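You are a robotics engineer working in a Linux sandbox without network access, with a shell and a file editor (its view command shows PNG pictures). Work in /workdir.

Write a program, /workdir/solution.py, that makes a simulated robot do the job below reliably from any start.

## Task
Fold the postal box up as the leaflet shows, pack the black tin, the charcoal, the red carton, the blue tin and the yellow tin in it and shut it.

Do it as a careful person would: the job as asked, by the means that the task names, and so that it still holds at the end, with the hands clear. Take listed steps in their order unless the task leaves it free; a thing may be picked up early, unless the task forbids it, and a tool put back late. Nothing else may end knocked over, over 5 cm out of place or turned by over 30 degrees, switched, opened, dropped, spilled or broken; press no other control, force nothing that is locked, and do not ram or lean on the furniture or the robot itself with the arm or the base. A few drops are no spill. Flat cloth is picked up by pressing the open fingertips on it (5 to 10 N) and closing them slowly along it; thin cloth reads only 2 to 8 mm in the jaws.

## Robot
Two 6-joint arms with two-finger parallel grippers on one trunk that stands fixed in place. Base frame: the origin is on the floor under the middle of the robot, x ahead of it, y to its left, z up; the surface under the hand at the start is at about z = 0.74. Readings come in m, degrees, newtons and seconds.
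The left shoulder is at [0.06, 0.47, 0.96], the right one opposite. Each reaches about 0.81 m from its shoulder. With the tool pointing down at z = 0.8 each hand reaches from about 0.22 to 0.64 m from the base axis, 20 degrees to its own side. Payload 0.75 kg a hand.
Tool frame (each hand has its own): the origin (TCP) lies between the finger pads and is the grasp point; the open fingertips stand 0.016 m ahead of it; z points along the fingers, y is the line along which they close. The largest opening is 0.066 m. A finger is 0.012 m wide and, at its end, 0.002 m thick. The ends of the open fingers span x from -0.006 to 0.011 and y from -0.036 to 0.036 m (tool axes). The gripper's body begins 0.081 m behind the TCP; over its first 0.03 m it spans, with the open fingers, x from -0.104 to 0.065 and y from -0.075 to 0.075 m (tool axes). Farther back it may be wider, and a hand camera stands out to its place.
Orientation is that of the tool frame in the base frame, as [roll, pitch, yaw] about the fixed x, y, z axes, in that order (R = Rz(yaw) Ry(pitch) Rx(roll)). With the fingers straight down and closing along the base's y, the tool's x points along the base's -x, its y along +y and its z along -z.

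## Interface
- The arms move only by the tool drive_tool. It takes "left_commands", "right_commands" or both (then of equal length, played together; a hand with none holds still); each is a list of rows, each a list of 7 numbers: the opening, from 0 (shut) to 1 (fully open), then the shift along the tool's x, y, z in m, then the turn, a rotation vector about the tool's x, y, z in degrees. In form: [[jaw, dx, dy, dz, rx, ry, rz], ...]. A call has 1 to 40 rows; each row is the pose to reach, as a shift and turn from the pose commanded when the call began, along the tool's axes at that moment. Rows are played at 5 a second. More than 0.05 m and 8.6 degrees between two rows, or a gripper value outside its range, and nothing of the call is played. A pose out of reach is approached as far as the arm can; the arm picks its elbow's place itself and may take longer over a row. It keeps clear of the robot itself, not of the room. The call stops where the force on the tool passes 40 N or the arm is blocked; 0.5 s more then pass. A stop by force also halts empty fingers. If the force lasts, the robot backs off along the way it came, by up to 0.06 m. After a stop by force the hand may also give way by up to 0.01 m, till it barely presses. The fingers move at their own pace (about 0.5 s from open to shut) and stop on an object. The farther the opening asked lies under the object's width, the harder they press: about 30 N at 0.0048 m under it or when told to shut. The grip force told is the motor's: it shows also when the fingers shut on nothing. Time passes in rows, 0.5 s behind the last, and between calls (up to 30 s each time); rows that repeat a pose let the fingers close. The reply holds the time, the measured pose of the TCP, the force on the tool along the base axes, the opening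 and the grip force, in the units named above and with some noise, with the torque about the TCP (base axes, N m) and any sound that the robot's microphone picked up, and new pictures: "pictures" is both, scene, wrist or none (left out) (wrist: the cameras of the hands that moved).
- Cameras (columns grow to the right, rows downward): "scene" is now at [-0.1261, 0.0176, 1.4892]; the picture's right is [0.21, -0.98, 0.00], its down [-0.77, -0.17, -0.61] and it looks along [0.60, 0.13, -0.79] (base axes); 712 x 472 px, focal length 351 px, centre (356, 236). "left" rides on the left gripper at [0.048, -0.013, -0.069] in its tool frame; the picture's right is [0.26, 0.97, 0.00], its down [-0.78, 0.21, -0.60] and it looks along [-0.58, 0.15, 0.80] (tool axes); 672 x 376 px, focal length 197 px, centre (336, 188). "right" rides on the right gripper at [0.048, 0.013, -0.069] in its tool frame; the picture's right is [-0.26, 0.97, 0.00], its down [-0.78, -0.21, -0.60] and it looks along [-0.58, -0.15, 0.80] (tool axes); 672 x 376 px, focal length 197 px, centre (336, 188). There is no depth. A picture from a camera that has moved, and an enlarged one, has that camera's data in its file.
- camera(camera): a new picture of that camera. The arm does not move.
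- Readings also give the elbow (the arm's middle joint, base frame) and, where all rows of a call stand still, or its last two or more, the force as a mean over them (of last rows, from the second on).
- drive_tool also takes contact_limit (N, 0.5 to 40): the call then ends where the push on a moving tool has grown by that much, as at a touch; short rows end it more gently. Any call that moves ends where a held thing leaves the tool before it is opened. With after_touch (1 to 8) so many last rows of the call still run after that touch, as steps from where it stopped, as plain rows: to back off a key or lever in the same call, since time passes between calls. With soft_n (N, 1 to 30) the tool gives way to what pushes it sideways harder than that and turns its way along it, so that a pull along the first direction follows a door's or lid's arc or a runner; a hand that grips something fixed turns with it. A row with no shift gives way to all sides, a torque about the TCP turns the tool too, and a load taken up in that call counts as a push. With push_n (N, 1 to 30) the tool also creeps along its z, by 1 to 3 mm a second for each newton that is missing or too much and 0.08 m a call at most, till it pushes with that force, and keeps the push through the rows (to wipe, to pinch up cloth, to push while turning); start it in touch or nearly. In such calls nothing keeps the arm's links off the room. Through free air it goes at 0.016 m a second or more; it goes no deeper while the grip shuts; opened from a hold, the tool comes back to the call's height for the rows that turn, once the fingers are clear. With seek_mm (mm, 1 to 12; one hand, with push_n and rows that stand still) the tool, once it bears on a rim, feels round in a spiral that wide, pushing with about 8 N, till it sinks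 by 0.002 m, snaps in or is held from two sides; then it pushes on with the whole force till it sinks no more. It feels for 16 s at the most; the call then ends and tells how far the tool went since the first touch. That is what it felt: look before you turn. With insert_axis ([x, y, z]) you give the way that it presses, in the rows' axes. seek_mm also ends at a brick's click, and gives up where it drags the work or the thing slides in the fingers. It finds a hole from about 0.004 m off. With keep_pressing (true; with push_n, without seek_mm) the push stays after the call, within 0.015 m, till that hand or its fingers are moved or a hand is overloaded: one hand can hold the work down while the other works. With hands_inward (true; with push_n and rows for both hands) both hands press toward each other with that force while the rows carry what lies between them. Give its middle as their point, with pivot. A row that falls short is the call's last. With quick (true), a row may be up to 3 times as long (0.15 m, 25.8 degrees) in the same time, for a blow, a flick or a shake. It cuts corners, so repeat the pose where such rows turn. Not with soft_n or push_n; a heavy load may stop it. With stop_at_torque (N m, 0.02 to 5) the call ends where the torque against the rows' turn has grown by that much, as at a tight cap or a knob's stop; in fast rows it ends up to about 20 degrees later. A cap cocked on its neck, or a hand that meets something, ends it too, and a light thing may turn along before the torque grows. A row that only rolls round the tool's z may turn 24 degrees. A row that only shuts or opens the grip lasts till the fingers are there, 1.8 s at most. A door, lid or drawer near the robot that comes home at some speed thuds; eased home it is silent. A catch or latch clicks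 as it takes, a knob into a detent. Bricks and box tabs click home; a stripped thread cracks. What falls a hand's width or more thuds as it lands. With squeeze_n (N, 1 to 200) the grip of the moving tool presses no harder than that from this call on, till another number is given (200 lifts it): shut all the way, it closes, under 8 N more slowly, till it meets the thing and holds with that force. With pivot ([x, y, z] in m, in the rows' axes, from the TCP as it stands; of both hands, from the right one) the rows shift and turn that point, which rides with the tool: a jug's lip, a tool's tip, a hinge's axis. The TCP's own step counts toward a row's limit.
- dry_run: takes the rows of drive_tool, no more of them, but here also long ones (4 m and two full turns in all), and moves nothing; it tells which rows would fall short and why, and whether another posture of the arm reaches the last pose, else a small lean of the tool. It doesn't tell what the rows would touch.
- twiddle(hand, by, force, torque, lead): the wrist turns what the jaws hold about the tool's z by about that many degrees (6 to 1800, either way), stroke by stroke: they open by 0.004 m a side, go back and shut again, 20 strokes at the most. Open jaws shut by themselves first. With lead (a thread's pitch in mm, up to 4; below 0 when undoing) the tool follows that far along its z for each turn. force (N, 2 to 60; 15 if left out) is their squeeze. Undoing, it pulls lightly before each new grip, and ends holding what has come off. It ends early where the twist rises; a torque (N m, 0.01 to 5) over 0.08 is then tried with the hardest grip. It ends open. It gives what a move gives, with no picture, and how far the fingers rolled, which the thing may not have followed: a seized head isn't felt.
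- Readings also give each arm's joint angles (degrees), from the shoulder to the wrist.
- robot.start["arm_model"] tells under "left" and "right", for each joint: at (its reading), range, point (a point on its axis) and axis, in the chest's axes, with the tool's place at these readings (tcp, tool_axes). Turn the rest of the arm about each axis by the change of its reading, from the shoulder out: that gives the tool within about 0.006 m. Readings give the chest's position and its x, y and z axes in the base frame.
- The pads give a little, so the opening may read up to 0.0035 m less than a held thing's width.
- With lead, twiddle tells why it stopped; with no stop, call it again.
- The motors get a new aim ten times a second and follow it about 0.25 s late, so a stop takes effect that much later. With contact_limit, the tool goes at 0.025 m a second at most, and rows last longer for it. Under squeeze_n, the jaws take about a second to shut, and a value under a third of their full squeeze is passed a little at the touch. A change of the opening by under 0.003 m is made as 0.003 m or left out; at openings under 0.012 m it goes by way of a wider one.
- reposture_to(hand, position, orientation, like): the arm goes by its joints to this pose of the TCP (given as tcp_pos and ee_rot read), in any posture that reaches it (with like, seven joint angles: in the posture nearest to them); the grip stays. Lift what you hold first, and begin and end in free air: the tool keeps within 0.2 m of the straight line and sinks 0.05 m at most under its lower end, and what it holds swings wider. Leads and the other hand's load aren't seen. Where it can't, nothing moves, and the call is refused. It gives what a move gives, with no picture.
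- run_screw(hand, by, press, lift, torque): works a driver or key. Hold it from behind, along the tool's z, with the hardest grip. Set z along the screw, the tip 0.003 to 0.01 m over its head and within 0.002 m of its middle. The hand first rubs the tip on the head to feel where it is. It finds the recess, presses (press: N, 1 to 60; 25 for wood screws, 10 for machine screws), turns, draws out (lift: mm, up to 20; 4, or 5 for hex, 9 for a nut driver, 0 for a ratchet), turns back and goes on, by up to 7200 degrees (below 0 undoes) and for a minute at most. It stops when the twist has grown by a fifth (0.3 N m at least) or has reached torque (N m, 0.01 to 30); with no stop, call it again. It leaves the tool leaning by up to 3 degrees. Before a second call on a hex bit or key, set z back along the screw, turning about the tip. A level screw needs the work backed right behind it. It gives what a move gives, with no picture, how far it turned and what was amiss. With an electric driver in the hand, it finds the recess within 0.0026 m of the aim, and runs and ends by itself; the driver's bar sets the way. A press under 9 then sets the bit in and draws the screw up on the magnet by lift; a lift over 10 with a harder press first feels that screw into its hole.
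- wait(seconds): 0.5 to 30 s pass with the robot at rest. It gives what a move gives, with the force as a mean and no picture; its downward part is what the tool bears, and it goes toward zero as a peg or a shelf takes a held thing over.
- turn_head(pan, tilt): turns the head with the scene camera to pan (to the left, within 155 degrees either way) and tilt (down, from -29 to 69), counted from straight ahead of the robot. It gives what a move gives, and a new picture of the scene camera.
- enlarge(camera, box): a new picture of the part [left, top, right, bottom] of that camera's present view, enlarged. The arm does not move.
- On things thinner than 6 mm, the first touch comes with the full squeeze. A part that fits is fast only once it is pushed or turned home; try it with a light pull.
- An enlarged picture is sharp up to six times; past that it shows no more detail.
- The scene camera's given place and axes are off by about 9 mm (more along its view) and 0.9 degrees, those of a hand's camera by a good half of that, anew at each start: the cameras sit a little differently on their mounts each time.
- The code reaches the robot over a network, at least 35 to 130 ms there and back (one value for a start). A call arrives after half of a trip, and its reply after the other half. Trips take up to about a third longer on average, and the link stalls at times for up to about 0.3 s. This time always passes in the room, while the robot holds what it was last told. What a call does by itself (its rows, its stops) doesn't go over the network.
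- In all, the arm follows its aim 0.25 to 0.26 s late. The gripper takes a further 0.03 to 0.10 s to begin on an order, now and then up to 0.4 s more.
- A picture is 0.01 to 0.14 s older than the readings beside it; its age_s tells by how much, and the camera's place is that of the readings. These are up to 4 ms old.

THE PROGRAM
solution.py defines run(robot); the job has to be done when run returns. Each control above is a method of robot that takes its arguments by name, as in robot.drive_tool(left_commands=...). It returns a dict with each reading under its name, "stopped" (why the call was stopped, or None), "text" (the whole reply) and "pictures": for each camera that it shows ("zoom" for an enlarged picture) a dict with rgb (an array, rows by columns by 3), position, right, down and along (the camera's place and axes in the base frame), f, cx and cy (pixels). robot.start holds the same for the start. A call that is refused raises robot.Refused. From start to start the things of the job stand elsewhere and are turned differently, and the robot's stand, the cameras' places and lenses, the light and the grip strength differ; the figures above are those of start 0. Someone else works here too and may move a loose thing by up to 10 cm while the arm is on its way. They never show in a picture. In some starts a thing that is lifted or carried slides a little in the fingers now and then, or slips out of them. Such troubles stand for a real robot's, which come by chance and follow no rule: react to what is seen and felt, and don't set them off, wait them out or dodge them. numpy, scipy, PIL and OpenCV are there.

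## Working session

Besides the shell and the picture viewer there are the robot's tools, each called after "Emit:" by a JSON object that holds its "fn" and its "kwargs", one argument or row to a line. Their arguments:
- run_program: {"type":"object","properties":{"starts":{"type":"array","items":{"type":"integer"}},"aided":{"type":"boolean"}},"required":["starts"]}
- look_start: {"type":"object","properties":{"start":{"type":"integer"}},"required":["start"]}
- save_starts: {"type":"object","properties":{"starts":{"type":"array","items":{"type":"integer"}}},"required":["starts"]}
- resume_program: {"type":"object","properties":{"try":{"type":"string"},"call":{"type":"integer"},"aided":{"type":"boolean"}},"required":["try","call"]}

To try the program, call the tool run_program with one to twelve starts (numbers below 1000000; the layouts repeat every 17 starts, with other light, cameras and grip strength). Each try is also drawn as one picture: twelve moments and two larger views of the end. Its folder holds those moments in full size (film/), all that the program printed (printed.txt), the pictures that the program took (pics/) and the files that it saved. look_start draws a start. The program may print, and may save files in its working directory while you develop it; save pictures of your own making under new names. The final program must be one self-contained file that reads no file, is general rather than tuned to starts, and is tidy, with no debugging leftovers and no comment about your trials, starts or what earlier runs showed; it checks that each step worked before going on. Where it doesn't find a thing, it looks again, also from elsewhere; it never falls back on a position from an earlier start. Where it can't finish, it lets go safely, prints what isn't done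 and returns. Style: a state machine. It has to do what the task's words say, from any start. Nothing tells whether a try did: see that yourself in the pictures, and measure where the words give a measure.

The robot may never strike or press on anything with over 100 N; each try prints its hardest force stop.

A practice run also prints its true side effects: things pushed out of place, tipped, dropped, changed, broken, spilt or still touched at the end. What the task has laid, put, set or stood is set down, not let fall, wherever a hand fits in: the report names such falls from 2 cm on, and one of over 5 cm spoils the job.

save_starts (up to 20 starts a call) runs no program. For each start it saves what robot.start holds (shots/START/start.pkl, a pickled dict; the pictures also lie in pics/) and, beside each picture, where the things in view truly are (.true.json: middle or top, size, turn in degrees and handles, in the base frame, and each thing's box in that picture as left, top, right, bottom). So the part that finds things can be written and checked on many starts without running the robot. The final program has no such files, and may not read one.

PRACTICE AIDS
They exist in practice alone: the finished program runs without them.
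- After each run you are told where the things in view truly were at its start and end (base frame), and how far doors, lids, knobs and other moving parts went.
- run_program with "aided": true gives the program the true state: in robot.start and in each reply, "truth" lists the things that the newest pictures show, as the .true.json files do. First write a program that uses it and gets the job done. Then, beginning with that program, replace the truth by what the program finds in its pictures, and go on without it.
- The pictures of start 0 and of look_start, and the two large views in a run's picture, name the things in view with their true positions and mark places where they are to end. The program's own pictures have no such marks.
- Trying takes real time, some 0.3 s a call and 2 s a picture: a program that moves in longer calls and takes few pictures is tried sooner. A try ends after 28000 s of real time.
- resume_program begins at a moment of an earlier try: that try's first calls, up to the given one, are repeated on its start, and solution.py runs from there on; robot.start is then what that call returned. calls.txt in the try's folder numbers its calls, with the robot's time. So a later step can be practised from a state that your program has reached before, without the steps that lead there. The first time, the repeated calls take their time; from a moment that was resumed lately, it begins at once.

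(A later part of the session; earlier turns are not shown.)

View /tmp/a.png

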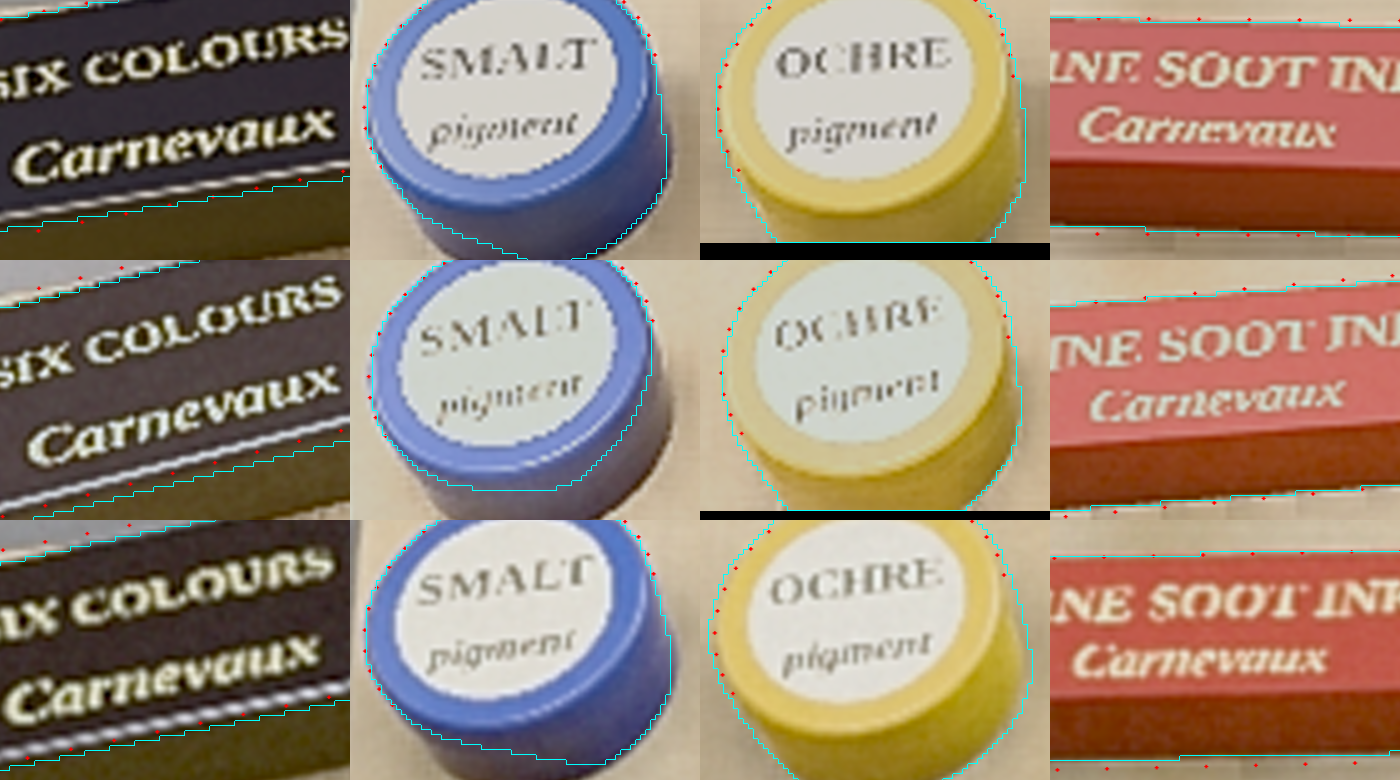

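```bash
cd /workdir && ls && ls src dev && wc -l src/*.py
```

```text
__pycache__
dev
pics
runs
shots
solution.py
src
start0
dev:
ba.py
c1.py
c2.py
c3.py
camerr.py
dbg.py
e1.py
e10.py
e11.py
e12.py
e13.py
e14.py
e15.py
e16.py
e2.py
e3.py
e4.py
e5.py
e6.py
e7.py
e8.py
e9.py
f1.py
fake.py
full.py
g1.py
g2.py
g3.py
g4.py
g5.py
g6.py
g7.py
h1.py
kin.py
lg.sh
lib0.py
m1.py
m2.py
m3.py
m4.py
m5.py
m6.py
m7.py
m8.py
mk.py
mk.sh
mont.py
off.py
old_front.txt
ov.py
plot.py
rect.py
rig1.py
s1.py
s2.py
s3.py
see.py
sim.py
simall.sh
t1.py
t2.py
t3.py
u1.py
u2.py
u3.py
u4.py
u5.py
v1.py
v2.py
v3.py
v4.py

src:
a_geom.py
b_arm.py
c_model.py
d_see.py
e_sight.py
f_sides.py
g_ears.py
h_front.py
i_lid.py
j_pack.py
k_shut.py
l_move.py
z_run.py
   132 src/a_geom.py
   395 src/b_arm.py
   229 src/c_model.py
   309 src/d_see.py
   155 src/e_sight.py
   214 src/f_sides.py
    78 src/g_ears.py
   171 src/h_front.py
   150 src/i_lid.py
   125 src/j_pack.py
    91 src/k_shut.py
    97 src/l_move.py
   228 src/z_run.py
  2374 total
```

```bash
cd /workdir && cat src/c_model.py src/d_see.py
```

```text
# ------------------------------------------------------- the box as a model
# The blank's frame: origin under the middle of its floor, x toward the near side, y toward the lid.

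CARD = 0.003
HALF_X, HALF_Y, WALL = 0.0965, 0.0815, 0.0467
EAR_Y, LID_X, LID_Y, FLAP_Y, TOP_Y, INNER_Y = 0.078, 0.092, 0.1294, 0.281, -0.1296, -0.1362
TABS = 0.032, 0.073
NEAR, FAR, FRONT, BACK = 1, -1, -1, 1


class Panel:
    """A convex piece of the blank. Its outline begins and ends on the crease that it hangs on."""

    def __init__(self, parent, outline):
        self.parent = parent
        self.outline = np.column_stack([outline, np.zeros(len(outline))])
        middle = self.outline.mean(axis=0)
        self.sides = list(zip(self.outline, np.roll(self.outline, -1, axis=0)))
        normals = [unit(np.cross(b - a, Z)) for a, b in self.sides]
        self.normals = np.array([n * np.sign(n @ (a - middle)) for n, a in zip(normals, self.outline)])
        self.pivot, self.axis = self.outline[0], np.cross(Z, self.normals[-1])

    def beyond(self, points):
        """How far each point lies outside the outline; below 0 inside."""
        return (points @ self.normals.T - (self.outline * self.normals).sum(axis=1)).max(axis=1)


def make_panels():
    def both(*half):
        return [*half, *[(-x, y) for x, y in reversed(half)]]

    panels = {
        'floor': Panel(None, both((HALF_X, -HALF_Y), (HALF_X, HALF_Y))),
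        'front': Panel('floor', both((0.0962, -HALF_Y), (0.0962, TOP_Y))),
        'top': Panel('front', both((0.0925, TOP_Y), (0.0925, INNER_Y))),
        'inner': Panel('top', both((0.0923, INNER_Y), (0.0898, -0.1803))),
        'back': Panel('floor', both((0.0955, HALF_Y), (0.0955, LID_Y))),
        'lid': Panel('back', both((LID_X, LID_Y), (LID_X, FLAP_Y))),
        'flap': Panel('lid', both((0.0868, FLAP_Y), (0.0753, 0.3208))),
    }
    for s in (NEAR, FAR):
        def half(*points):
            return [(s * x, y) for x, y in points]
        rim = HALF_X + WALL
        panels['side', s] = Panel('floor', half((HALF_X, -EAR_Y), (rim, -EAR_Y), (rim, EAR_Y), (HALF_X, EAR_Y)))
        for t, end in ((FRONT, 0.1366), (BACK, 0.1326)):
            panels['ear', s, t] = Panel(('side', s), half(
                (0.0988, t * EAR_Y), (0.0988, t * end), (0.1312, t * end), (0.1413, t * (end - 0.0196)),
                (0.1413, t * EAR_Y)))
        panels['wing', s] = Panel('lid', half(
            (LID_X, 0.135), (0.0995, 0.1365), (0.1065, 0.1415), (0.1149, 0.150), (0.123, 0.1625), (0.1312, 0.1785),
            (0.1312, 0.2592), (LID_X, 0.2744)))
    return panels


PANELS = make_panels()


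def make_rims(spacing=0.005):
    """Points along each panel's outline: place, outward normal, and the crease it lies on, if any."""
    rims = {}
    for name, panel in PANELS.items():
        rim = []
        for k, ((a, b), normal) in enumerate(zip(panel.sides, panel.normals)):
            crease = name if k == len(panel.sides) - 1 and panel.parent else None
            for other, child in PANELS.items():
                if child.parent == name and child.normals[-1] @ normal < -0.999:
                    crease = other
            n = max(1, round(np.linalg.norm(b - a) / spacing))
            rim += [(a + (b - a) * (i + 0.5) / n, normal, crease) for i in range(n)]
        rims[name] = [r for r in rim if not (name == 'inner' and TABS[0] < abs(r[0][0]) < TABS[1] and r[2] is None)]
    for s in (NEAR, FAR):
        for x in s * np.arange(TABS[0] + 0.006, TABS[1] - 0.005, spacing):
            rims['floor'] += [(np.array([x, -0.0766, 0]), Y, None), (np.array([x, -0.0722, 0]), -Y, None)]
    return {name: (np.array([r[0] for r in rim]), np.array([r[1] for r in rim]), [r[2] for r in rim])
            for name, rim in rims.items()}


RIMS = make_rims()


class Thing:
    """Something on the table, described by named values: its place, its turn and, for the box, its creases."""

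    def __init__(self, values):
        self.values = v = {'z': TABLE, 'roll': 0.0, **values}
        self.centre = np.array([v['x'], v['y'], v['z']])
        self.R = turn(Z, v['yaw']) @ turn(X, v['roll'])
        self.x, self.y = self.R[:, 0], self.R[:, 1]

    def __getitem__(self, name):
        return self.values[name]

    def __call__(self, x, y, z=0.0):
        return self.centre + self.R @ (x, y, z)

    def but(self, values):
        return type(self)({**self.values, **values})

    def local(self, points):
        return (points - self.centre) @ self.R

    def frame(self, name):
        return self.R, self.centre

    def place(self, name, points):
        R, p = self.frame(name)
        return points @ R.T + p


class Box(Thing):
    """Where the blank lies and how far each of its creases is folded."""

    def __init__(self, values):
        super().__init__({**dict.fromkeys(PANELS, 0.0), **values})
        self.frames = {}

    def frame(self, name):
        """Turn and shift that take a panel's middle plane from the flat blank to the room."""
        if name not in self.frames:
            panel = PANELS[name]
            if panel.parent is None:
                self.frames[name] = self.R, self(0, 0, CARD / 2)
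            else:
                R, p = self.frame(panel.parent)
                fold = turn(panel.axis, self[name])
                self.frames[name] = R @ fold, p + R @ (panel.pivot - fold @ panel.pivot)
        return self.frames[name]

    def on(self, name, x, y, z=0.0):
        """Where a point of the flat blank is now."""
        R, p = self.frame(name)
        return p + R @ (x, y, z)

    def holds(self, good):
        x, y, _ = self.local(good.centre)
        return abs(x) < HALF_X and abs(y) < HALF_Y

    def pieces(self):
        return [self.place(name, panel.outline) for name, panel in PANELS.items()]

    def distance(self, points, names=PANELS):
        """Roughly how far each point is from the nearest of these panels."""
        gaps = []
        for name in names:
            panel, (R, p) = PANELS[name], self.frame(name)
            local = (points - p) @ R
            gaps.append(np.hypot(np.maximum(panel.beyond(local), 0), local[:, 2]))
        return np.min(gaps, axis=0) - CARD / 2

    def hides(self, points, eye, skip):
        """Which of the points lie behind a panel as seen from the eye."""
        hidden = np.zeros(len(points), bool)
        for name, panel in PANELS.items():
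            if name != skip:
                R, p = self.frame(name)
                local, e = (points - p) @ R, (eye - p) @ R
                through = (local[:, 2] * e[2] < 0) & (np.abs(local[:, 2]) > 0.001)
                if through.any():
                    q = local[through]
                    hidden[through] |= panel.beyond(q + (e - q) * (q[:, 2] / (q[:, 2] - e[2]))[:, None]) < 0.002
        return hidden

    def edges(self, eye):
        """The points on the panels' outlines that are in view, on the face turned to the eye."""
        found = {}
        for name, (points, normals, creases) in RIMS.items():
            R, p = self.frame(name)
            points = points + Z * CARD / 2 * np.sign((eye - p) @ R[:, 2])
            keep = np.array([c is None or abs(self[c]) > 40 for c in creases])
            keep &= ~self.hides(self.place(name, points), eye, name)
            if keep.any():
                found[name] = points[keep], normals[keep]
        return found


# Size across, along and up; place in the box; and the test that its colour passes.
Kind = namedtuple('Kind', 'size slot colour')
GOODS = {
    'black tin': Kind((0.046, 0.072, 0.020), (0.001, 0.030), lambda r, g, b: (r < 58) & (g < 1.1 * r) & (b > 0.55 * g)),
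    'charcoal': Kind((0.030, 0.085, 0.020), (-0.055, 0.025), lambda r, g, b: (g > 1.12 * r) & (g > 1.1 * b)),
    'red carton': Kind((0.026, 0.078, 0.018), (0.055, 0.028), lambda r, g, b: (r > 1.75 * g) & (r > 40)),
    'blue tin': Kind((0.04, 0.04, 0.021), (-0.008, -0.039), lambda r, g, b: (b > 1.2 * r) & (b > 1.2 * g)),
    'yellow tin': Kind((0.04, 0.04, 0.021), (0.047, -0.039),
                       lambda r, g, b: (1.93 * g > b + r + 12) & (r > g) & (g > 1.42 * b)),
}
BOARD = 0.748


class Good(Thing):
    """One of the things to be packed; its y axis runs along it."""

    def __init__(self, values):
        super().__init__(values)
        self.name = values['name']
        self.kind = GOODS[self.name]
        self.width, self.length, self.height = self.kind.size
        self.round, self.tin = self.width == self.length, self.name.endswith('tin')

    def rim(self):
        """Points round its foot, and the outward normals there."""
        if self.round:
            normals = np.array([turn(Z, a) @ X for a in range(0, 360, 10)])
            return normals * self.width / 2, normals
        half = np.array([self.width, self.length, 0]) / 2
        rim = [((n + t * np.cross(Z, n)) * half, n) for n in (X, Y, -X, -Y) for t in np.linspace(-0.85, 0.85, 10)]
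        return np.array(rim).transpose(1, 0, 2)

    def pieces(self):
        """What shows of it in its own colour. A tin's wall mirrors the ground, so its lid has to do."""
        foot = self.rim()[0] if self.round else np.array([(x * self.width / 2, y * self.length / 2, 0)
                                                          for x in (-1, 1) for y in (-1, 1)])
        top = foot + self.height * Z
        return [self.place(self.name, top if self.tin else np.vstack([foot, top]))]

    def edges(self, eye):
        """Its outline against what lies round it."""
        points, normals = self.rim()
        facing = normals @ unit(self.local(eye) * (1, 1, 0))
        if self.round:
            points, normals, facing = (values[facing < 0.3] for values in (points, normals, facing))
        return {self.name: (points + np.outer((facing < 0) | self.tin, self.height * Z), normals)}

    def distance(self, points):
        x, y, z = self.local(points).T
        beside = (np.hypot(x, y) - self.width / 2 if self.round else
                  np.maximum(np.abs(x) - self.width / 2, np.abs(y) - self.length / 2))
        return np.maximum(beside, z - self.height)

# ------------------------------------------------------------------- seeing

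GREY, BRIGHT = 128, 165
CARD_ON_TABLE = np.array([1.48, 1.27, 0.98])


class View:
    """A picture with its camera. R holds the picture's right, its down and the way it looks.

    Colours are scaled so that the table, given as `grey`, comes out a neutral GREY.
    `mask` marks the stuff that is looked for, card at first; `clear` marks what is not the robot.
    """

    def __init__(self, picture, grey=GREY, eye=None, R=None):
        self.eye = np.array(picture['position'], float) if eye is None else eye
        self.R = camera_axes(picture) if R is None else R
        self.f, self.middle = picture['f'], np.array([picture['cx'], picture['cy']]) - 0.5
        self.rgb = (np.asarray(picture['rgb']) * (GREY / np.asarray(grey))).astype(np.float32)
        self.smooth = cv2.GaussianBlur(self.rgb, (0, 0), 0.7)
        r, g, b = cv2.split(self.smooth + 6)
        warm = (r > 1.2 * b) & (r > 1.03 * g) & (r < 1.45 * g) & (g > 1.08 * b)
        dark = (r < 0.3 * BRIGHT).astype(np.uint8)
        robot = cv2.dilate(cv2.morphologyEx(dark, cv2.MORPH_OPEN, np.ones((7, 7), np.uint8)), np.ones((5, 5), np.uint8))
        self.mask = (warm & (robot == 0)).astype(np.float32)
        self.clear = self.free = 1 - robot.astype(np.float32)

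    def looking_for(self, colour):
        view = copy.copy(self)
        mask = cv2.morphologyEx(colour(*cv2.split(self.smooth + 6)).astype(np.uint8), cv2.MORPH_CLOSE, np.ones((3, 3)))
        for contour in cv2.findContours(mask, cv2.RETR_EXTERNAL, cv2.CHAIN_APPROX_SIMPLE)[0]:
            if cv2.minEnclosingCircle(contour)[1] < 0.06 * self.f:
                cv2.fillConvexPoly(mask, cv2.convexHull(contour), 1)
        view.mask = mask.astype(np.float32)
        view.clear, view.free = 1 - view.mask, np.ones_like(view.mask)
        return view

    def seen_from(self, eye, R):
        view = copy.copy(self)
        view.eye, view.R = eye, R
        return view

    def project(self, points):
        d = (points - self.eye) @ self.R
        return self.middle + self.f * d[..., :2] / np.maximum(d[..., 2:], 0.01)

    def on_level(self, pixels, z):
        """Where the rays through these pixels meet a level plane."""
        d = (np.asarray(pixels, float) - self.middle) / self.f
        d = np.concatenate([d, np.ones_like(d[..., :1])], axis=-1) @ self.R.T
        return self.eye + d * (z - self.eye[2]) / d[..., 2:]

    def sample(self, image, pixels):
        u, v = np.moveaxis(pixels.astype(np.float32), -1, 0)
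        return cv2.remap(image, u, v, cv2.INTER_LINEAR)

    def edge_profiles(self, box, edges, reach):
        """For each outline point: its pixel, the normal there, and how much the colour steps along that normal."""
        points = np.vstack([box.place(name, p) for name, (p, n) in edges.items()])
        normals = np.vstack([n @ box.frame(name)[0].T for name, (p, n) in edges.items()])
        tangents = np.vstack([np.cross(n, Z) @ box.frame(name)[0].T for name, (p, n) in edges.items()])
        uv = self.project(points)
        along = self.project(points + 0.0012 * tangents) - uv
        across = along[:, ::-1] * (1, -1) / (np.linalg.norm(along, axis=1, keepdims=True) + 1e-9)
        across *= np.sign(((self.project(points + 0.001 * normals) - uv) * across).sum(axis=1, keepdims=True) + 1e-9)
        line = uv[:, None] + across[:, None] * np.arange(-reach - 3, reach + 4)[:, None]
        colour = sum(self.sample(self.smooth, line + k * along[:, None]) for k in (-1, 0, 1)) / 3
        change = colour[:, 4:-2] - colour[:, 2:-4]
        step = np.hypot(0.6 * change[..., 1], 1.2 * (change[..., 0] - 1.2 * change[..., 2])) / BRIGHT
        inside = self.sample(self.mask, line)[:, :-6] * self.sample(self.clear, line)[:, 6:]
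        in_picture = ((line > 1) & (line < np.array(self.rgb.shape[1::-1]) - 2)).all(axis=2)
        return uv, across, step * inside * in_picture[:, :-6] * in_picture[:, 6:]

    def match(self, box, edges, reach):
        """The nearest strong edge to each outline point: its pixel, its normal and how far to trust it."""
        uv, across, step = self.edge_profiles(box, edges, reach + 1)
        offsets = np.arange(-reach - 1, reach + 2)
        peak = (step >= np.roll(step, 1, axis=1)) & (step >= np.roll(step, -1, axis=1))
        k = (np.sqrt(step) * peak * np.exp(-(offsets / (1.3 * reach)) ** 2))[:, 1:-1].argmax(axis=1) + 1
        a, b, c = (step[np.arange(len(k)), k + i] for i in (-1, 0, 1))
        found = offsets[k] + np.clip((c - a) / (2 * (2 * b - a - c) + 1e-6), -0.5, 0.5)
        return uv + across * found[:, None], across, np.clip((b - 0.04) / 0.08, 0, 1)

    def agreement(self, box):
        """The share of the outline that lies on an edge, of the part that the robot doesn't hide."""
        edges = box.edges(self.eye)
        if not edges:
            return 0.0
        uv, _, step = self.edge_profiles(box, edges, 1)
        return np.clip((step.max(axis=1) - 0.04) / 0.08, 0, 1).sum() / (self.sample(self.free, uv[None]).sum() + 5)

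    def outline(self, box, edges):
        return self.project(np.vstack([box.place(name, p) for name, (p, n) in edges.items()]))


def align(scene_for, x, spread, reaches):
    """Fit parameters so that outlines fall on the pictures' edges.

    scene_for(x) gives the box and the views; spread is how far each parameter may stray.
    Returns the parameters and the share of the outline that lies on an edge.
    """
    x0, x, spread = np.array(x, float), np.array(x, float), np.array(spread, float)
    share = 0.0
    for reach in reaches:
        box, views = scene_for(x)
        edges = [box.edges(view.eye) for view in views]
        target, across, trust = (np.concatenate(m) for m in
                                 zip(*(view.match(box, e, reach) for view, e in zip(views, edges))))

        def misses(x):
            box, views = scene_for(x)
            return ((np.vstack([view.outline(box, e) for view, e in zip(views, edges)]) - target) * across).sum(axis=1)

        r = misses(x)
        J = np.column_stack([(misses(x + 0.01 * spread * d) - r) / 0.01 for d in np.eye(len(x))])
        d = np.zeros(len(x))
        for scale in np.maximum(reach * np.array([0.6, 0.4, 0.25, 0.2, 0.15]), 0.6):
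            w = trust / (1 + ((r + J @ d) / scale) ** 2) ** 2 / (3 * scale) ** 2
            d = np.linalg.solve(J.T @ (w[:, None] * J) + np.eye(len(x)), -J.T @ (w * r) - (x - x0) / spread)
        x = x + d * spread
        share = (trust * (np.abs(r + J @ d) < 1.2)).mean()
    return x, share


GRID = 0.004
GRID_X, GRID_Y = np.arange(0.10, 0.85, GRID), np.arange(-0.80, 0.50, GRID)


def plan_of(view, image, z=TABLE):
    """An image of the view as seen from straight above; rows run along x, columns along y."""
    x, y = np.meshgrid(GRID_X, GRID_Y, indexing='ij')
    return view.sample(image, view.project(np.stack([x, y, np.full_like(x, z)], axis=-1)))


def table_colour(picture):
    """The colour of the table in a wide picture: the least warm of what covers much of it."""
    view = View(picture)
    colours = plan_of(view, view.smooth)[np.ix_((GRID_X > 0.3) & (GRID_X < 0.52), (GRID_Y > -0.5) & (GRID_Y < 0.3))]
    colours = colours[(colours.min(axis=2) > 55) & (colours.max(axis=2) < 245)]
    ranked = colours[np.argsort(colours[:, 0] / colours[:, 2])]
    return np.median(ranked[len(ranked) // 20:len(ranked) // 4], axis=0) if len(ranked) > 100 else GREY


def card_colour(pictures, box):
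    """The colour of the flat blank in close pictures of it."""
    spots = np.array([[box(x, y) for x in np.linspace(-0.07, 0.07, 10) for y in np.linspace(-0.14, 0.26, 30)]])
    colours = np.vstack([view.sample(view.smooth, view.project(spots))[0] for view in map(View, pictures)])
    return np.median(colours[colours.min(axis=1) > 55], axis=0)


def shadow(thing, eye, corner, shape):
    """Mask of the table's cells that a thing hides from the eye, in a grid that begins at this corner."""
    mask = np.zeros(shape, np.uint8)
    for points in thing.pieces():
        rays = points - eye
        cells = ((eye + rays * (TABLE - eye[2]) / rays[:, 2:])[:, :2] - corner) / GRID
        cv2.fillConvexPoly(mask, cv2.convexHull(np.round(cells[:, ::-1] * 16).astype(np.int32)), 1, shift=4)
    return mask


def find(view, thing, yaws, range_=9.0):
    """How well the best patch of a thing's colour and shape fits, and the thing there. Far patches count less."""
    half, margin = (90, 13) if isinstance(thing, Box) else (22, 7)
    plan, best = cv2.copyMakeBorder(plan_of(view, view.mask), *[half] * 4, cv2.BORDER_CONSTANT), (-1, thing)
    where = 1 / (1 + (np.hypot(GRID_X[:, None] - thing['x'], GRID_Y - thing['y']) / range_) ** 2)
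    for yaw in yaws:
        shape = shadow(thing.but({'yaw': yaw}), view.eye, thing.centre[:2] - half * GRID, (2 * half + 1,) * 2)
        ring = cv2.dilate(shape, np.ones((margin, margin), np.uint8)) - shape
        pattern = (shape / shape.sum() - 0.8 * ring / ring.sum()).astype(np.float32)
        _, score, _, (j, i) = cv2.minMaxLoc(cv2.matchTemplate(plan, pattern, cv2.TM_CCORR) * where)
        if score > best[0]:
            best = score, thing.but({'x': GRID_X[i], 'y': GRID_Y[j], 'yaw': yaw})
    return best


class Table:
    """The table's near edge and a map of how high the things on it may stand, made while the blank is flat."""

    LOW, HIGH, LEAFLET_SLOPE, PLATE_HIDES = 0.012, 0.055, 5, 0.244

    def __init__(self, view, blank, goods):
        plan = plan_of(view, view.smooth) + 4
        r, g, b = cv2.split(np.log(plan / GREY))
        borders = cv2.Canny(np.clip(110 * np.log(plan / BRIGHT) + 200, 0, 255).astype(np.uint8), 35, 60, L2gradient=True)
        plain = (-0.35 < r - b) & (r - b < 0.21) & (np.abs(r - g) < 0.13) & (g > -1) & (borders == 0)
        plain = cv2.morphologyEx(plain.astype(np.uint8), cv2.MORPH_OPEN, np.ones((3, 3), np.uint8))
        plain |= cv2.dilate(shadow(blank, view.eye, (GRID_X[0], GRID_Y[0]), plain.shape), np.ones((5, 5), np.uint8))
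        plain[GRID_X < self.PLATE_HIDES] = 0
        _, parts, sizes, _ = cv2.connectedComponentsWithStats(plain, connectivity=4)
        wide = (sizes[:, cv2.CC_STAT_AREA] > 800) & (GRID_X[sizes[:, cv2.CC_STAT_TOP]] < 0.45)
        free = (wide[parts] & (parts > 0)).astype(np.uint8)
        ahead = free[:, (GRID_Y > -0.45) & (GRID_Y < 0.2) & free.any(axis=0)]
        self.edge = np.median(GRID_X[ahead.argmax(axis=0)]) - GRID
        free = cv2.morphologyEx(free, cv2.MORPH_CLOSE, np.ones((3, 3), np.uint8), iterations=2)
        free[GRID_X < self.edge + 0.015] = 1
        self.apart, depth = (GRID * cv2.distanceTransform(m, cv2.DIST_L2, 5) for m in (free, 1 - free))
        self.height = np.full(free.shape, self.HIGH)
        for good in goods:
            self.height[np.hypot(GRID_X[:, None] - good['x'], GRID_Y - good['y']) < 0.125] = self.LOW
        behind = GRID_X > max(good['x'] for good in goods) + 0.055
        self.height[behind] = np.clip(self.LEAFLET_SLOPE * depth[behind], self.HIGH, 0.31)

    @staticmethod
    def cells(points):
        return tuple(np.clip(np.round((points[..., k] - axis[0]) / GRID).astype(int), 0, len(axis) - 1)
                     for k, axis in enumerate((GRID_X, GRID_Y)))

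    def gap(self, points, picking=False):
        """How far each point is from what stands on the table; for picking, the goods' board is left out."""
        apart, height = self.apart[self.cells(points)], self.height[self.cells(points)]
        above = np.where(picking & (height == self.LOW), 1.0, points[:, 2] - TABLE - height)
        return np.where(apart > 0, np.maximum(apart - GRID / 2, above), above)


class Likeness:
    """Scores how well a box, drawn at half size, explains a view's outline and its sharp edges.

    Some folds look alike from the head, so those of the expected box have a head start.
    """

    def __init__(self, view, expected):
        self.view, self.expected = view, expected
        self.card = cv2.resize(view.mask, None, fx=0.5, fy=0.5, interpolation=cv2.INTER_AREA)
        small = cv2.resize(view.smooth, None, fx=0.5, fy=0.5, interpolation=cv2.INTER_AREA)
        shade = np.clip(110 * np.log((small + 15) / BRIGHT) + 200, 0, 255).astype(np.uint8)
        self.edges = (cv2.Canny(shade, 55, 90, L2gradient=True) > 0) & (cv2.dilate(self.card, np.ones((3, 3))) > 0.5)
        rows, columns = np.indices(self.card.shape, np.float32)
        self.rays = np.dstack([(2 * np.dstack([columns, rows]) + 0.5 - view.middle) / view.f, np.ones_like(rows)])

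    def draw(self, box):
        """Which panel each pixel shows, counted from 1."""
        view, size = self.view, np.array(self.card.shape[::-1])
        labels, nearest = np.zeros(self.card.shape, np.uint8), np.full(self.card.shape, 9.0)
        for label, (name, panel) in enumerate(PANELS.items(), 1):
            R, p = box.frame(name)
            corners = box.place(name, np.vstack([panel.outline + Z * CARD / 2, panel.outline - Z * CARD / 2]))
            uv, depths = (view.project(corners) - 0.5) / 2, (corners - view.eye) @ view.R[:, 2]
            low, high = (np.clip(v, 0, size).astype(int) for v in (uv.min(axis=0), uv.max(axis=0) + 2))
            if (high > low).all():
                part = np.s_[low[1]:high[1], low[0]:high[0]]
                mask = np.zeros_like(labels[part])
                cv2.fillConvexPoly(mask, cv2.convexHull(np.round((uv - low) * 16).astype(np.int32)), 1, shift=4)
                depth = (p - view.eye) @ R[:, 2] / (self.rays[part] @ (view.R.T @ R[:, 2]) + 1e-9)
                depth = np.clip(depth, depths.min(), depths.max())
                shown = (mask > 0) & (depth < nearest[part])
                labels[part][shown], nearest[part][shown] = label, depth[shown]
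        return labels

    def __call__(self, box):
        labels = self.draw(box)
        borders = cv2.morphologyEx(labels, cv2.MORPH_GRADIENT, np.ones((2, 2), np.uint8)) > 0
        near = cv2.morphologyEx(labels, cv2.MORPH_GRADIENT, np.ones((4, 4), np.uint8)) > 0
        surprise = min(50, 2 * sum(abs(box[name] - self.expected[name]) for name in PANELS))
        return (self.edges & near).sum() - 0.25 * borders.sum() - 0.15 * np.abs((labels > 0) - self.card).sum() - surprise


def best_angles(likeness, box, ranges):
    """The box with the creases named in ranges at the angles that look most like the view."""
    scores = {}
    low, high = np.array(list(ranges.values()), float).T
    expected = np.clip([box[name] for name in ranges], low, high)

    def score(angles):
        key = tuple(np.round(angles, 1))
        if key not in scores:
            scores[key] = likeness(box.but(dict(zip(ranges, key))))
        return scores[key]

    def climb(angles):
        moves = [np.array(m) for m in itertools.product((0, -1, 1), repeat=len(angles)) if np.abs(m).sum() <= 2]
        for size in (8, 4, 4, 2, 2, 1):
            angles = max((np.clip(angles + size * m, low, high) for m in moves), key=score)
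        return angles

    count = min(30, round(150 ** (1 / len(ranges))))
    grid = sorted(itertools.product(*np.linspace(low, high, count).T), key=lambda a: -score(np.array(a)))
    return box.but(dict(zip(ranges, max((climb(np.array(a)) for a in [expected, *grid[:3]]), key=score))))


def fit_box(views, box, spreads, reaches):
    """The box with the values named in spreads fitted to the views, and the share of its outline that fits."""
    def scene_for(x):
        return box.but(dict(zip(spreads, x))), views
    x, share = align(scene_for, [box[name] for name in spreads], list(spreads.values()), reaches)
    return scene_for(x)[0], share


def fit_camera(view, box, reaches):
    """The view with its camera moved to where the box looks as it does in the picture."""
    def scene_for(x):
        return box, [view.seen_from(view.eye + x[:3], from_rotvec(x[3:]) @ view.R)]
    return scene_for(align(scene_for, np.zeros(6), [0.012] * 3 + [1] * 3, reaches)[0])[1][0]


def fit_arm(arm, shots, box, loose):
    """The arm's errors from pictures of the flat blank, as (joints, picture); loose lets the blank move too."""
    grey = card_colour([picture for _, picture in shots], box) / CARD_ON_TABLE
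    views = [View(picture, grey) for _, picture in shots]
    n = len(arm.errors)

    def scene_for(x):
        return (box.but(dict(zip(('x', 'y', 'yaw'), x[n:]))),
                [view.seen_from(*arm.camera_pose(q, picture, x[:n])) for view, (q, picture) in zip(views, shots)])

    start = [*np.zeros(n), box['x'], box['y'], box['yaw']]
    spread = [*arm.ERROR_SPREAD, *np.array([0.02, 0.02, 1.0]) * (1 if loose else 1e-3)]
    x, _ = align(scene_for, start, spread, (45, 35, 28, 20, 14, 10, 7, 5, 3, 2, 2))
    box, views = scene_for(x)
    return x[:n], box, [view.agreement(box) for view in views]
```

```bash
cd /workdir && cat src/e_sight.py
```

```text
class Sight:
    """The head's camera, set right by the flat blank, and the tracking of the box with it."""

    def __init__(self, rig):
        self.rig, self.pose, self.grey, self.whole = rig, (None, None), GREY, None

    def turn_to(self, pan, tilt):
        picture = self.rig.call('turn_head', pan=pan, tilt=tilt)['pictures']['scene']
        self.pose, self.grey = (None, None), table_colour(picture)
        self.whole = View(picture, self.grey)

    def wide(self):
        return View(self.rig.call('camera', camera='scene')['pictures']['scene'], self.grey, *self.pose)

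    def close_up(self, points, margin):
        """An enlarged view that holds these points."""
        whole = self.whole if self.pose[0] is None else self.whole.seen_from(*self.pose)
        uv = whole.project(points)
        size = np.array(whole.rgb.shape[1::-1])
        half = size * min(0.5, ((np.ptp(uv, axis=0) / 2 + margin) / size).max())
        middle = np.clip((uv.min(axis=0) + uv.max(axis=0)) / 2, half, size - half)
        reply = self.rig.call('enlarge', camera='scene', box=[int(v) for v in (*(middle - half), *(middle + half))])
        return View(reply['pictures']['zoom'], self.grey, *self.pose)

    def view_of(self, *boxes):
        return self.close_up(np.vstack([box.place(name, PANELS[name].outline) for box in boxes for name in PANELS]), 14)

    def read_box(self, likeness, box, loose):
        """Fit the box to a view; loose gives the range of each crease that may have turned."""
        view, lying = likeness.view, {'x': 0.02, 'y': 0.02, 'yaw': 5}
        box, _ = fit_box([view], box, lying, (20, 14, 9, 6, 4, 3))
        if loose:
            box = best_angles(likeness, box, loose)
        folded = [name for name in PANELS if name in loose or abs(box[name]) > 3]
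        return fit_box([view], box, {**lying, **dict.fromkeys(folded, 2)}, (5, 4, 3, 2, 2))[0]

    def best_reading(self, guesses, loose):
        """The box as it best explains a close view, from several guesses; and the share of its outline that fits."""
        least = {name: low for name, (low, _) in loose.items()}
        likeness = Likeness(self.view_of(*guesses, guesses[0].but(least)), guesses[0])
        found = max((self.read_box(likeness, guess, loose) for guess in guesses), key=likeness)
        return likeness.view.agreement(found), found

    def survey(self, guesses, loose):
        """Find the box again, starting from how it may be; the likeliest guess comes first."""
        fit, found = self.best_reading(guesses, loose)
        if fit < 0.55:
            wide = self.wide()
            moved = [find(wide, guess, guess['yaw'] + np.arange(-60, 61, 4))[1] for guess in guesses]
            fit, found = max((fit, found), self.best_reading(moved, loose), key=lambda reading: reading[0])
        if fit < 0.45:
            raise Setback('lost sight of the box')
        self.rig.box = found
        return found

    def fit_good(self, view, good):
        """The share of a good's outline that fits a view, and the good as fitted, standing on what lies under it."""
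        level = self.rig.level_under(good)
        foot = view.eye + (good.centre - view.eye) * (level - view.eye[2]) / (good['z'] - view.eye[2])
        found, _ = fit_box([view], good.but(dict(zip('xyz', foot))), {'x': 0.01, 'y': 0.01, 'yaw': 8}, (8, 5, 3, 2, 2))
        return view.agreement(found), found

    def read_good(self, view, good, span):
        """The good in a view, at most about `span` from where it is expected; None if it is not to be seen."""
        view = view.looking_for(good.kind.colour)
        rest, readings = copy.copy(view), [self.fit_good(view, good)]
        rest.mask = view.mask.copy()
        while len(readings) < 4 and readings[-1][0] < 0.7:
            _, patch = find(rest, good, [good['yaw']] if good.round else good['yaw'] + np.arange(-90, 90, 10), span)
            readings.append(self.fit_good(view, patch))
            cv2.fillConvexPoly(rest.mask, cv2.convexHull(view.project(patch.pieces()[0]).astype(np.int32)), 0)
        fit, found = max(readings, key=lambda reading: reading[0])
        print('     fits', good.name, np.round([r[0] for r in readings], 2)) if len(readings) > 1 else None  # dev
        return found if fit > 0.33 else None

    def view_round(self, centre, span):
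        return self.close_up(centre + span * np.array([X + Y, X - Y, -X + Y, -X - Y]), 0)

    def find_good(self, good):
        """Look for a good where it was, then farther and farther round."""
        for span in (0.12, 0.22, 0.4):
            found = self.read_good(self.view_round(good.centre, span), good, 1.5 * span)
            if found is not None:
                self.rig.goods[good.name] = found
                return found
        raise Setback(f'the {good.name} is not to be seen')

    def map_table(self):
        """Find the goods, the ones of a rare colour first, and all else that stands round the flat blank."""
        rig, wide = self.rig, self.wide()
        middle = next(iter(rig.goods.values()), None) or max(
            (find(wide.looking_for(GOODS[name].colour), Good({'name': name, 'x': 0.42, 'y': 0.12, 'yaw': 180}),
                  range(90, 270, 10), 0.6) for name in ('charcoal', 'red carton')), key=lambda pair: pair[0])[1]
        view = self.view_round(middle.centre, 0.22)
        for name in GOODS:
            good = Good({'name': name, 'x': middle['x'], 'y': middle['y'], 'z': BOARD, 'yaw': 180})
            rig.goods[name] = self.read_good(view, good, 0.35) or self.find_good(good)
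        rig.table = Table(wide, rig.box, rig.goods.values())

    def set_by(self, view, box):
        view = fit_camera(view, box, (30, 22, 16, 12, 8, 5, 3, 2, 2, 2))
        self.pose, self.rig.box = (view.eye, view.R), box

    def find_blank(self):
        flat = Box({'x': 0.4, 'y': -0.15, 'yaw': 0})
        for pan, tilt in ((-8, 55), (-25, 50), (10, 50)):
            self.turn_to(pan, tilt)
            score, box = find(self.whole, flat, range(0, 360, 4))
            if score > 0.45:
                view = self.view_of(box)
                box, _ = fit_box([view], box, {'x': 0.02, 'y': 0.02, 'yaw': 5}, (20, 14, 10, 8))
                self.set_by(view, box)
                return self.survey([box], {})
        raise Setback('found no flat box')

    def calibration_ways(self, arm, box, count):
        """Varied poses from which the hand's camera looks at the blank."""
        picture = self.rig.call('camera', camera=arm.hand)['pictures'][arm.hand]
        gaze = arm.read()[1].T @ picture['along']
        dice, ways = np.random.default_rng(0), []
        span, aim = ((-0.15, 0.2), box(0, 0.03)) if arm.hand == 'right' else ((-0.36, 0.05), box(0, -0.08))
        for _ in range(20000):
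            spot = box(*dice.uniform((-0.14, span[0], 0.06), (0.14, span[1], 0.13)))
            heading, side = (turn(Z, a) @ X for a in dice.uniform(0, 360, 2))
            way = tip_way(spot, turn(side, dice.uniform(0, 45)) @ tool_axes(heading), OPEN)
            ray = way.R @ gaze
            if (ray[2] < -0.6 and np.linalg.norm(spot - ray * (spot[2] + 0.06 - TABLE) / ray[2] - aim) < 0.14
                    and self.rig.room(way.p + HAND_POINTS @ way.R.T).min() > 0.03 and arm.strain([way], np.eye(3)) < -4):
                ways.append(way)
                if len(ways) == count:
                    break
        return sorted(ways, key=lambda way: arm.joints_for(way, None, np.eye(3))[5])

    def calibrate(self, arm, count):
        """Learn from the flat blank how far an arm is from its readings. The right arm also sets the head's camera."""
        box, shots, first = self.rig.box, [], arm is self.rig.right
        for way in self.calibration_ways(arm, box, count):
            with suppress(Setback):
                arm.jump(way, flip=np.eye(3))
                self.rig.call('wait', seconds=0.5)
                picture = self.rig.call('camera', camera=arm.hand)['pictures'][arm.hand]
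                shots.append((arm.joints, picture))
        arm.park()
        view = self.view_of(box)
        if len(shots) < 6 or np.linalg.norm(self.read_box(Likeness(view, box), box, {}).centre - box.centre) > 0.002:
            raise Setback('the box was moved while the arm was being measured')
        errors, box, agreements = fit_arm(arm, shots, box, first)
        print('agree', np.round(agreements, 2))  # dev
        if np.median(agreements) < 0.6:
            raise Setback(f'the {arm.hand} hand\'s pictures do not agree')
        arm.errors = errors
        if first:
            self.set_by(view, box)
```

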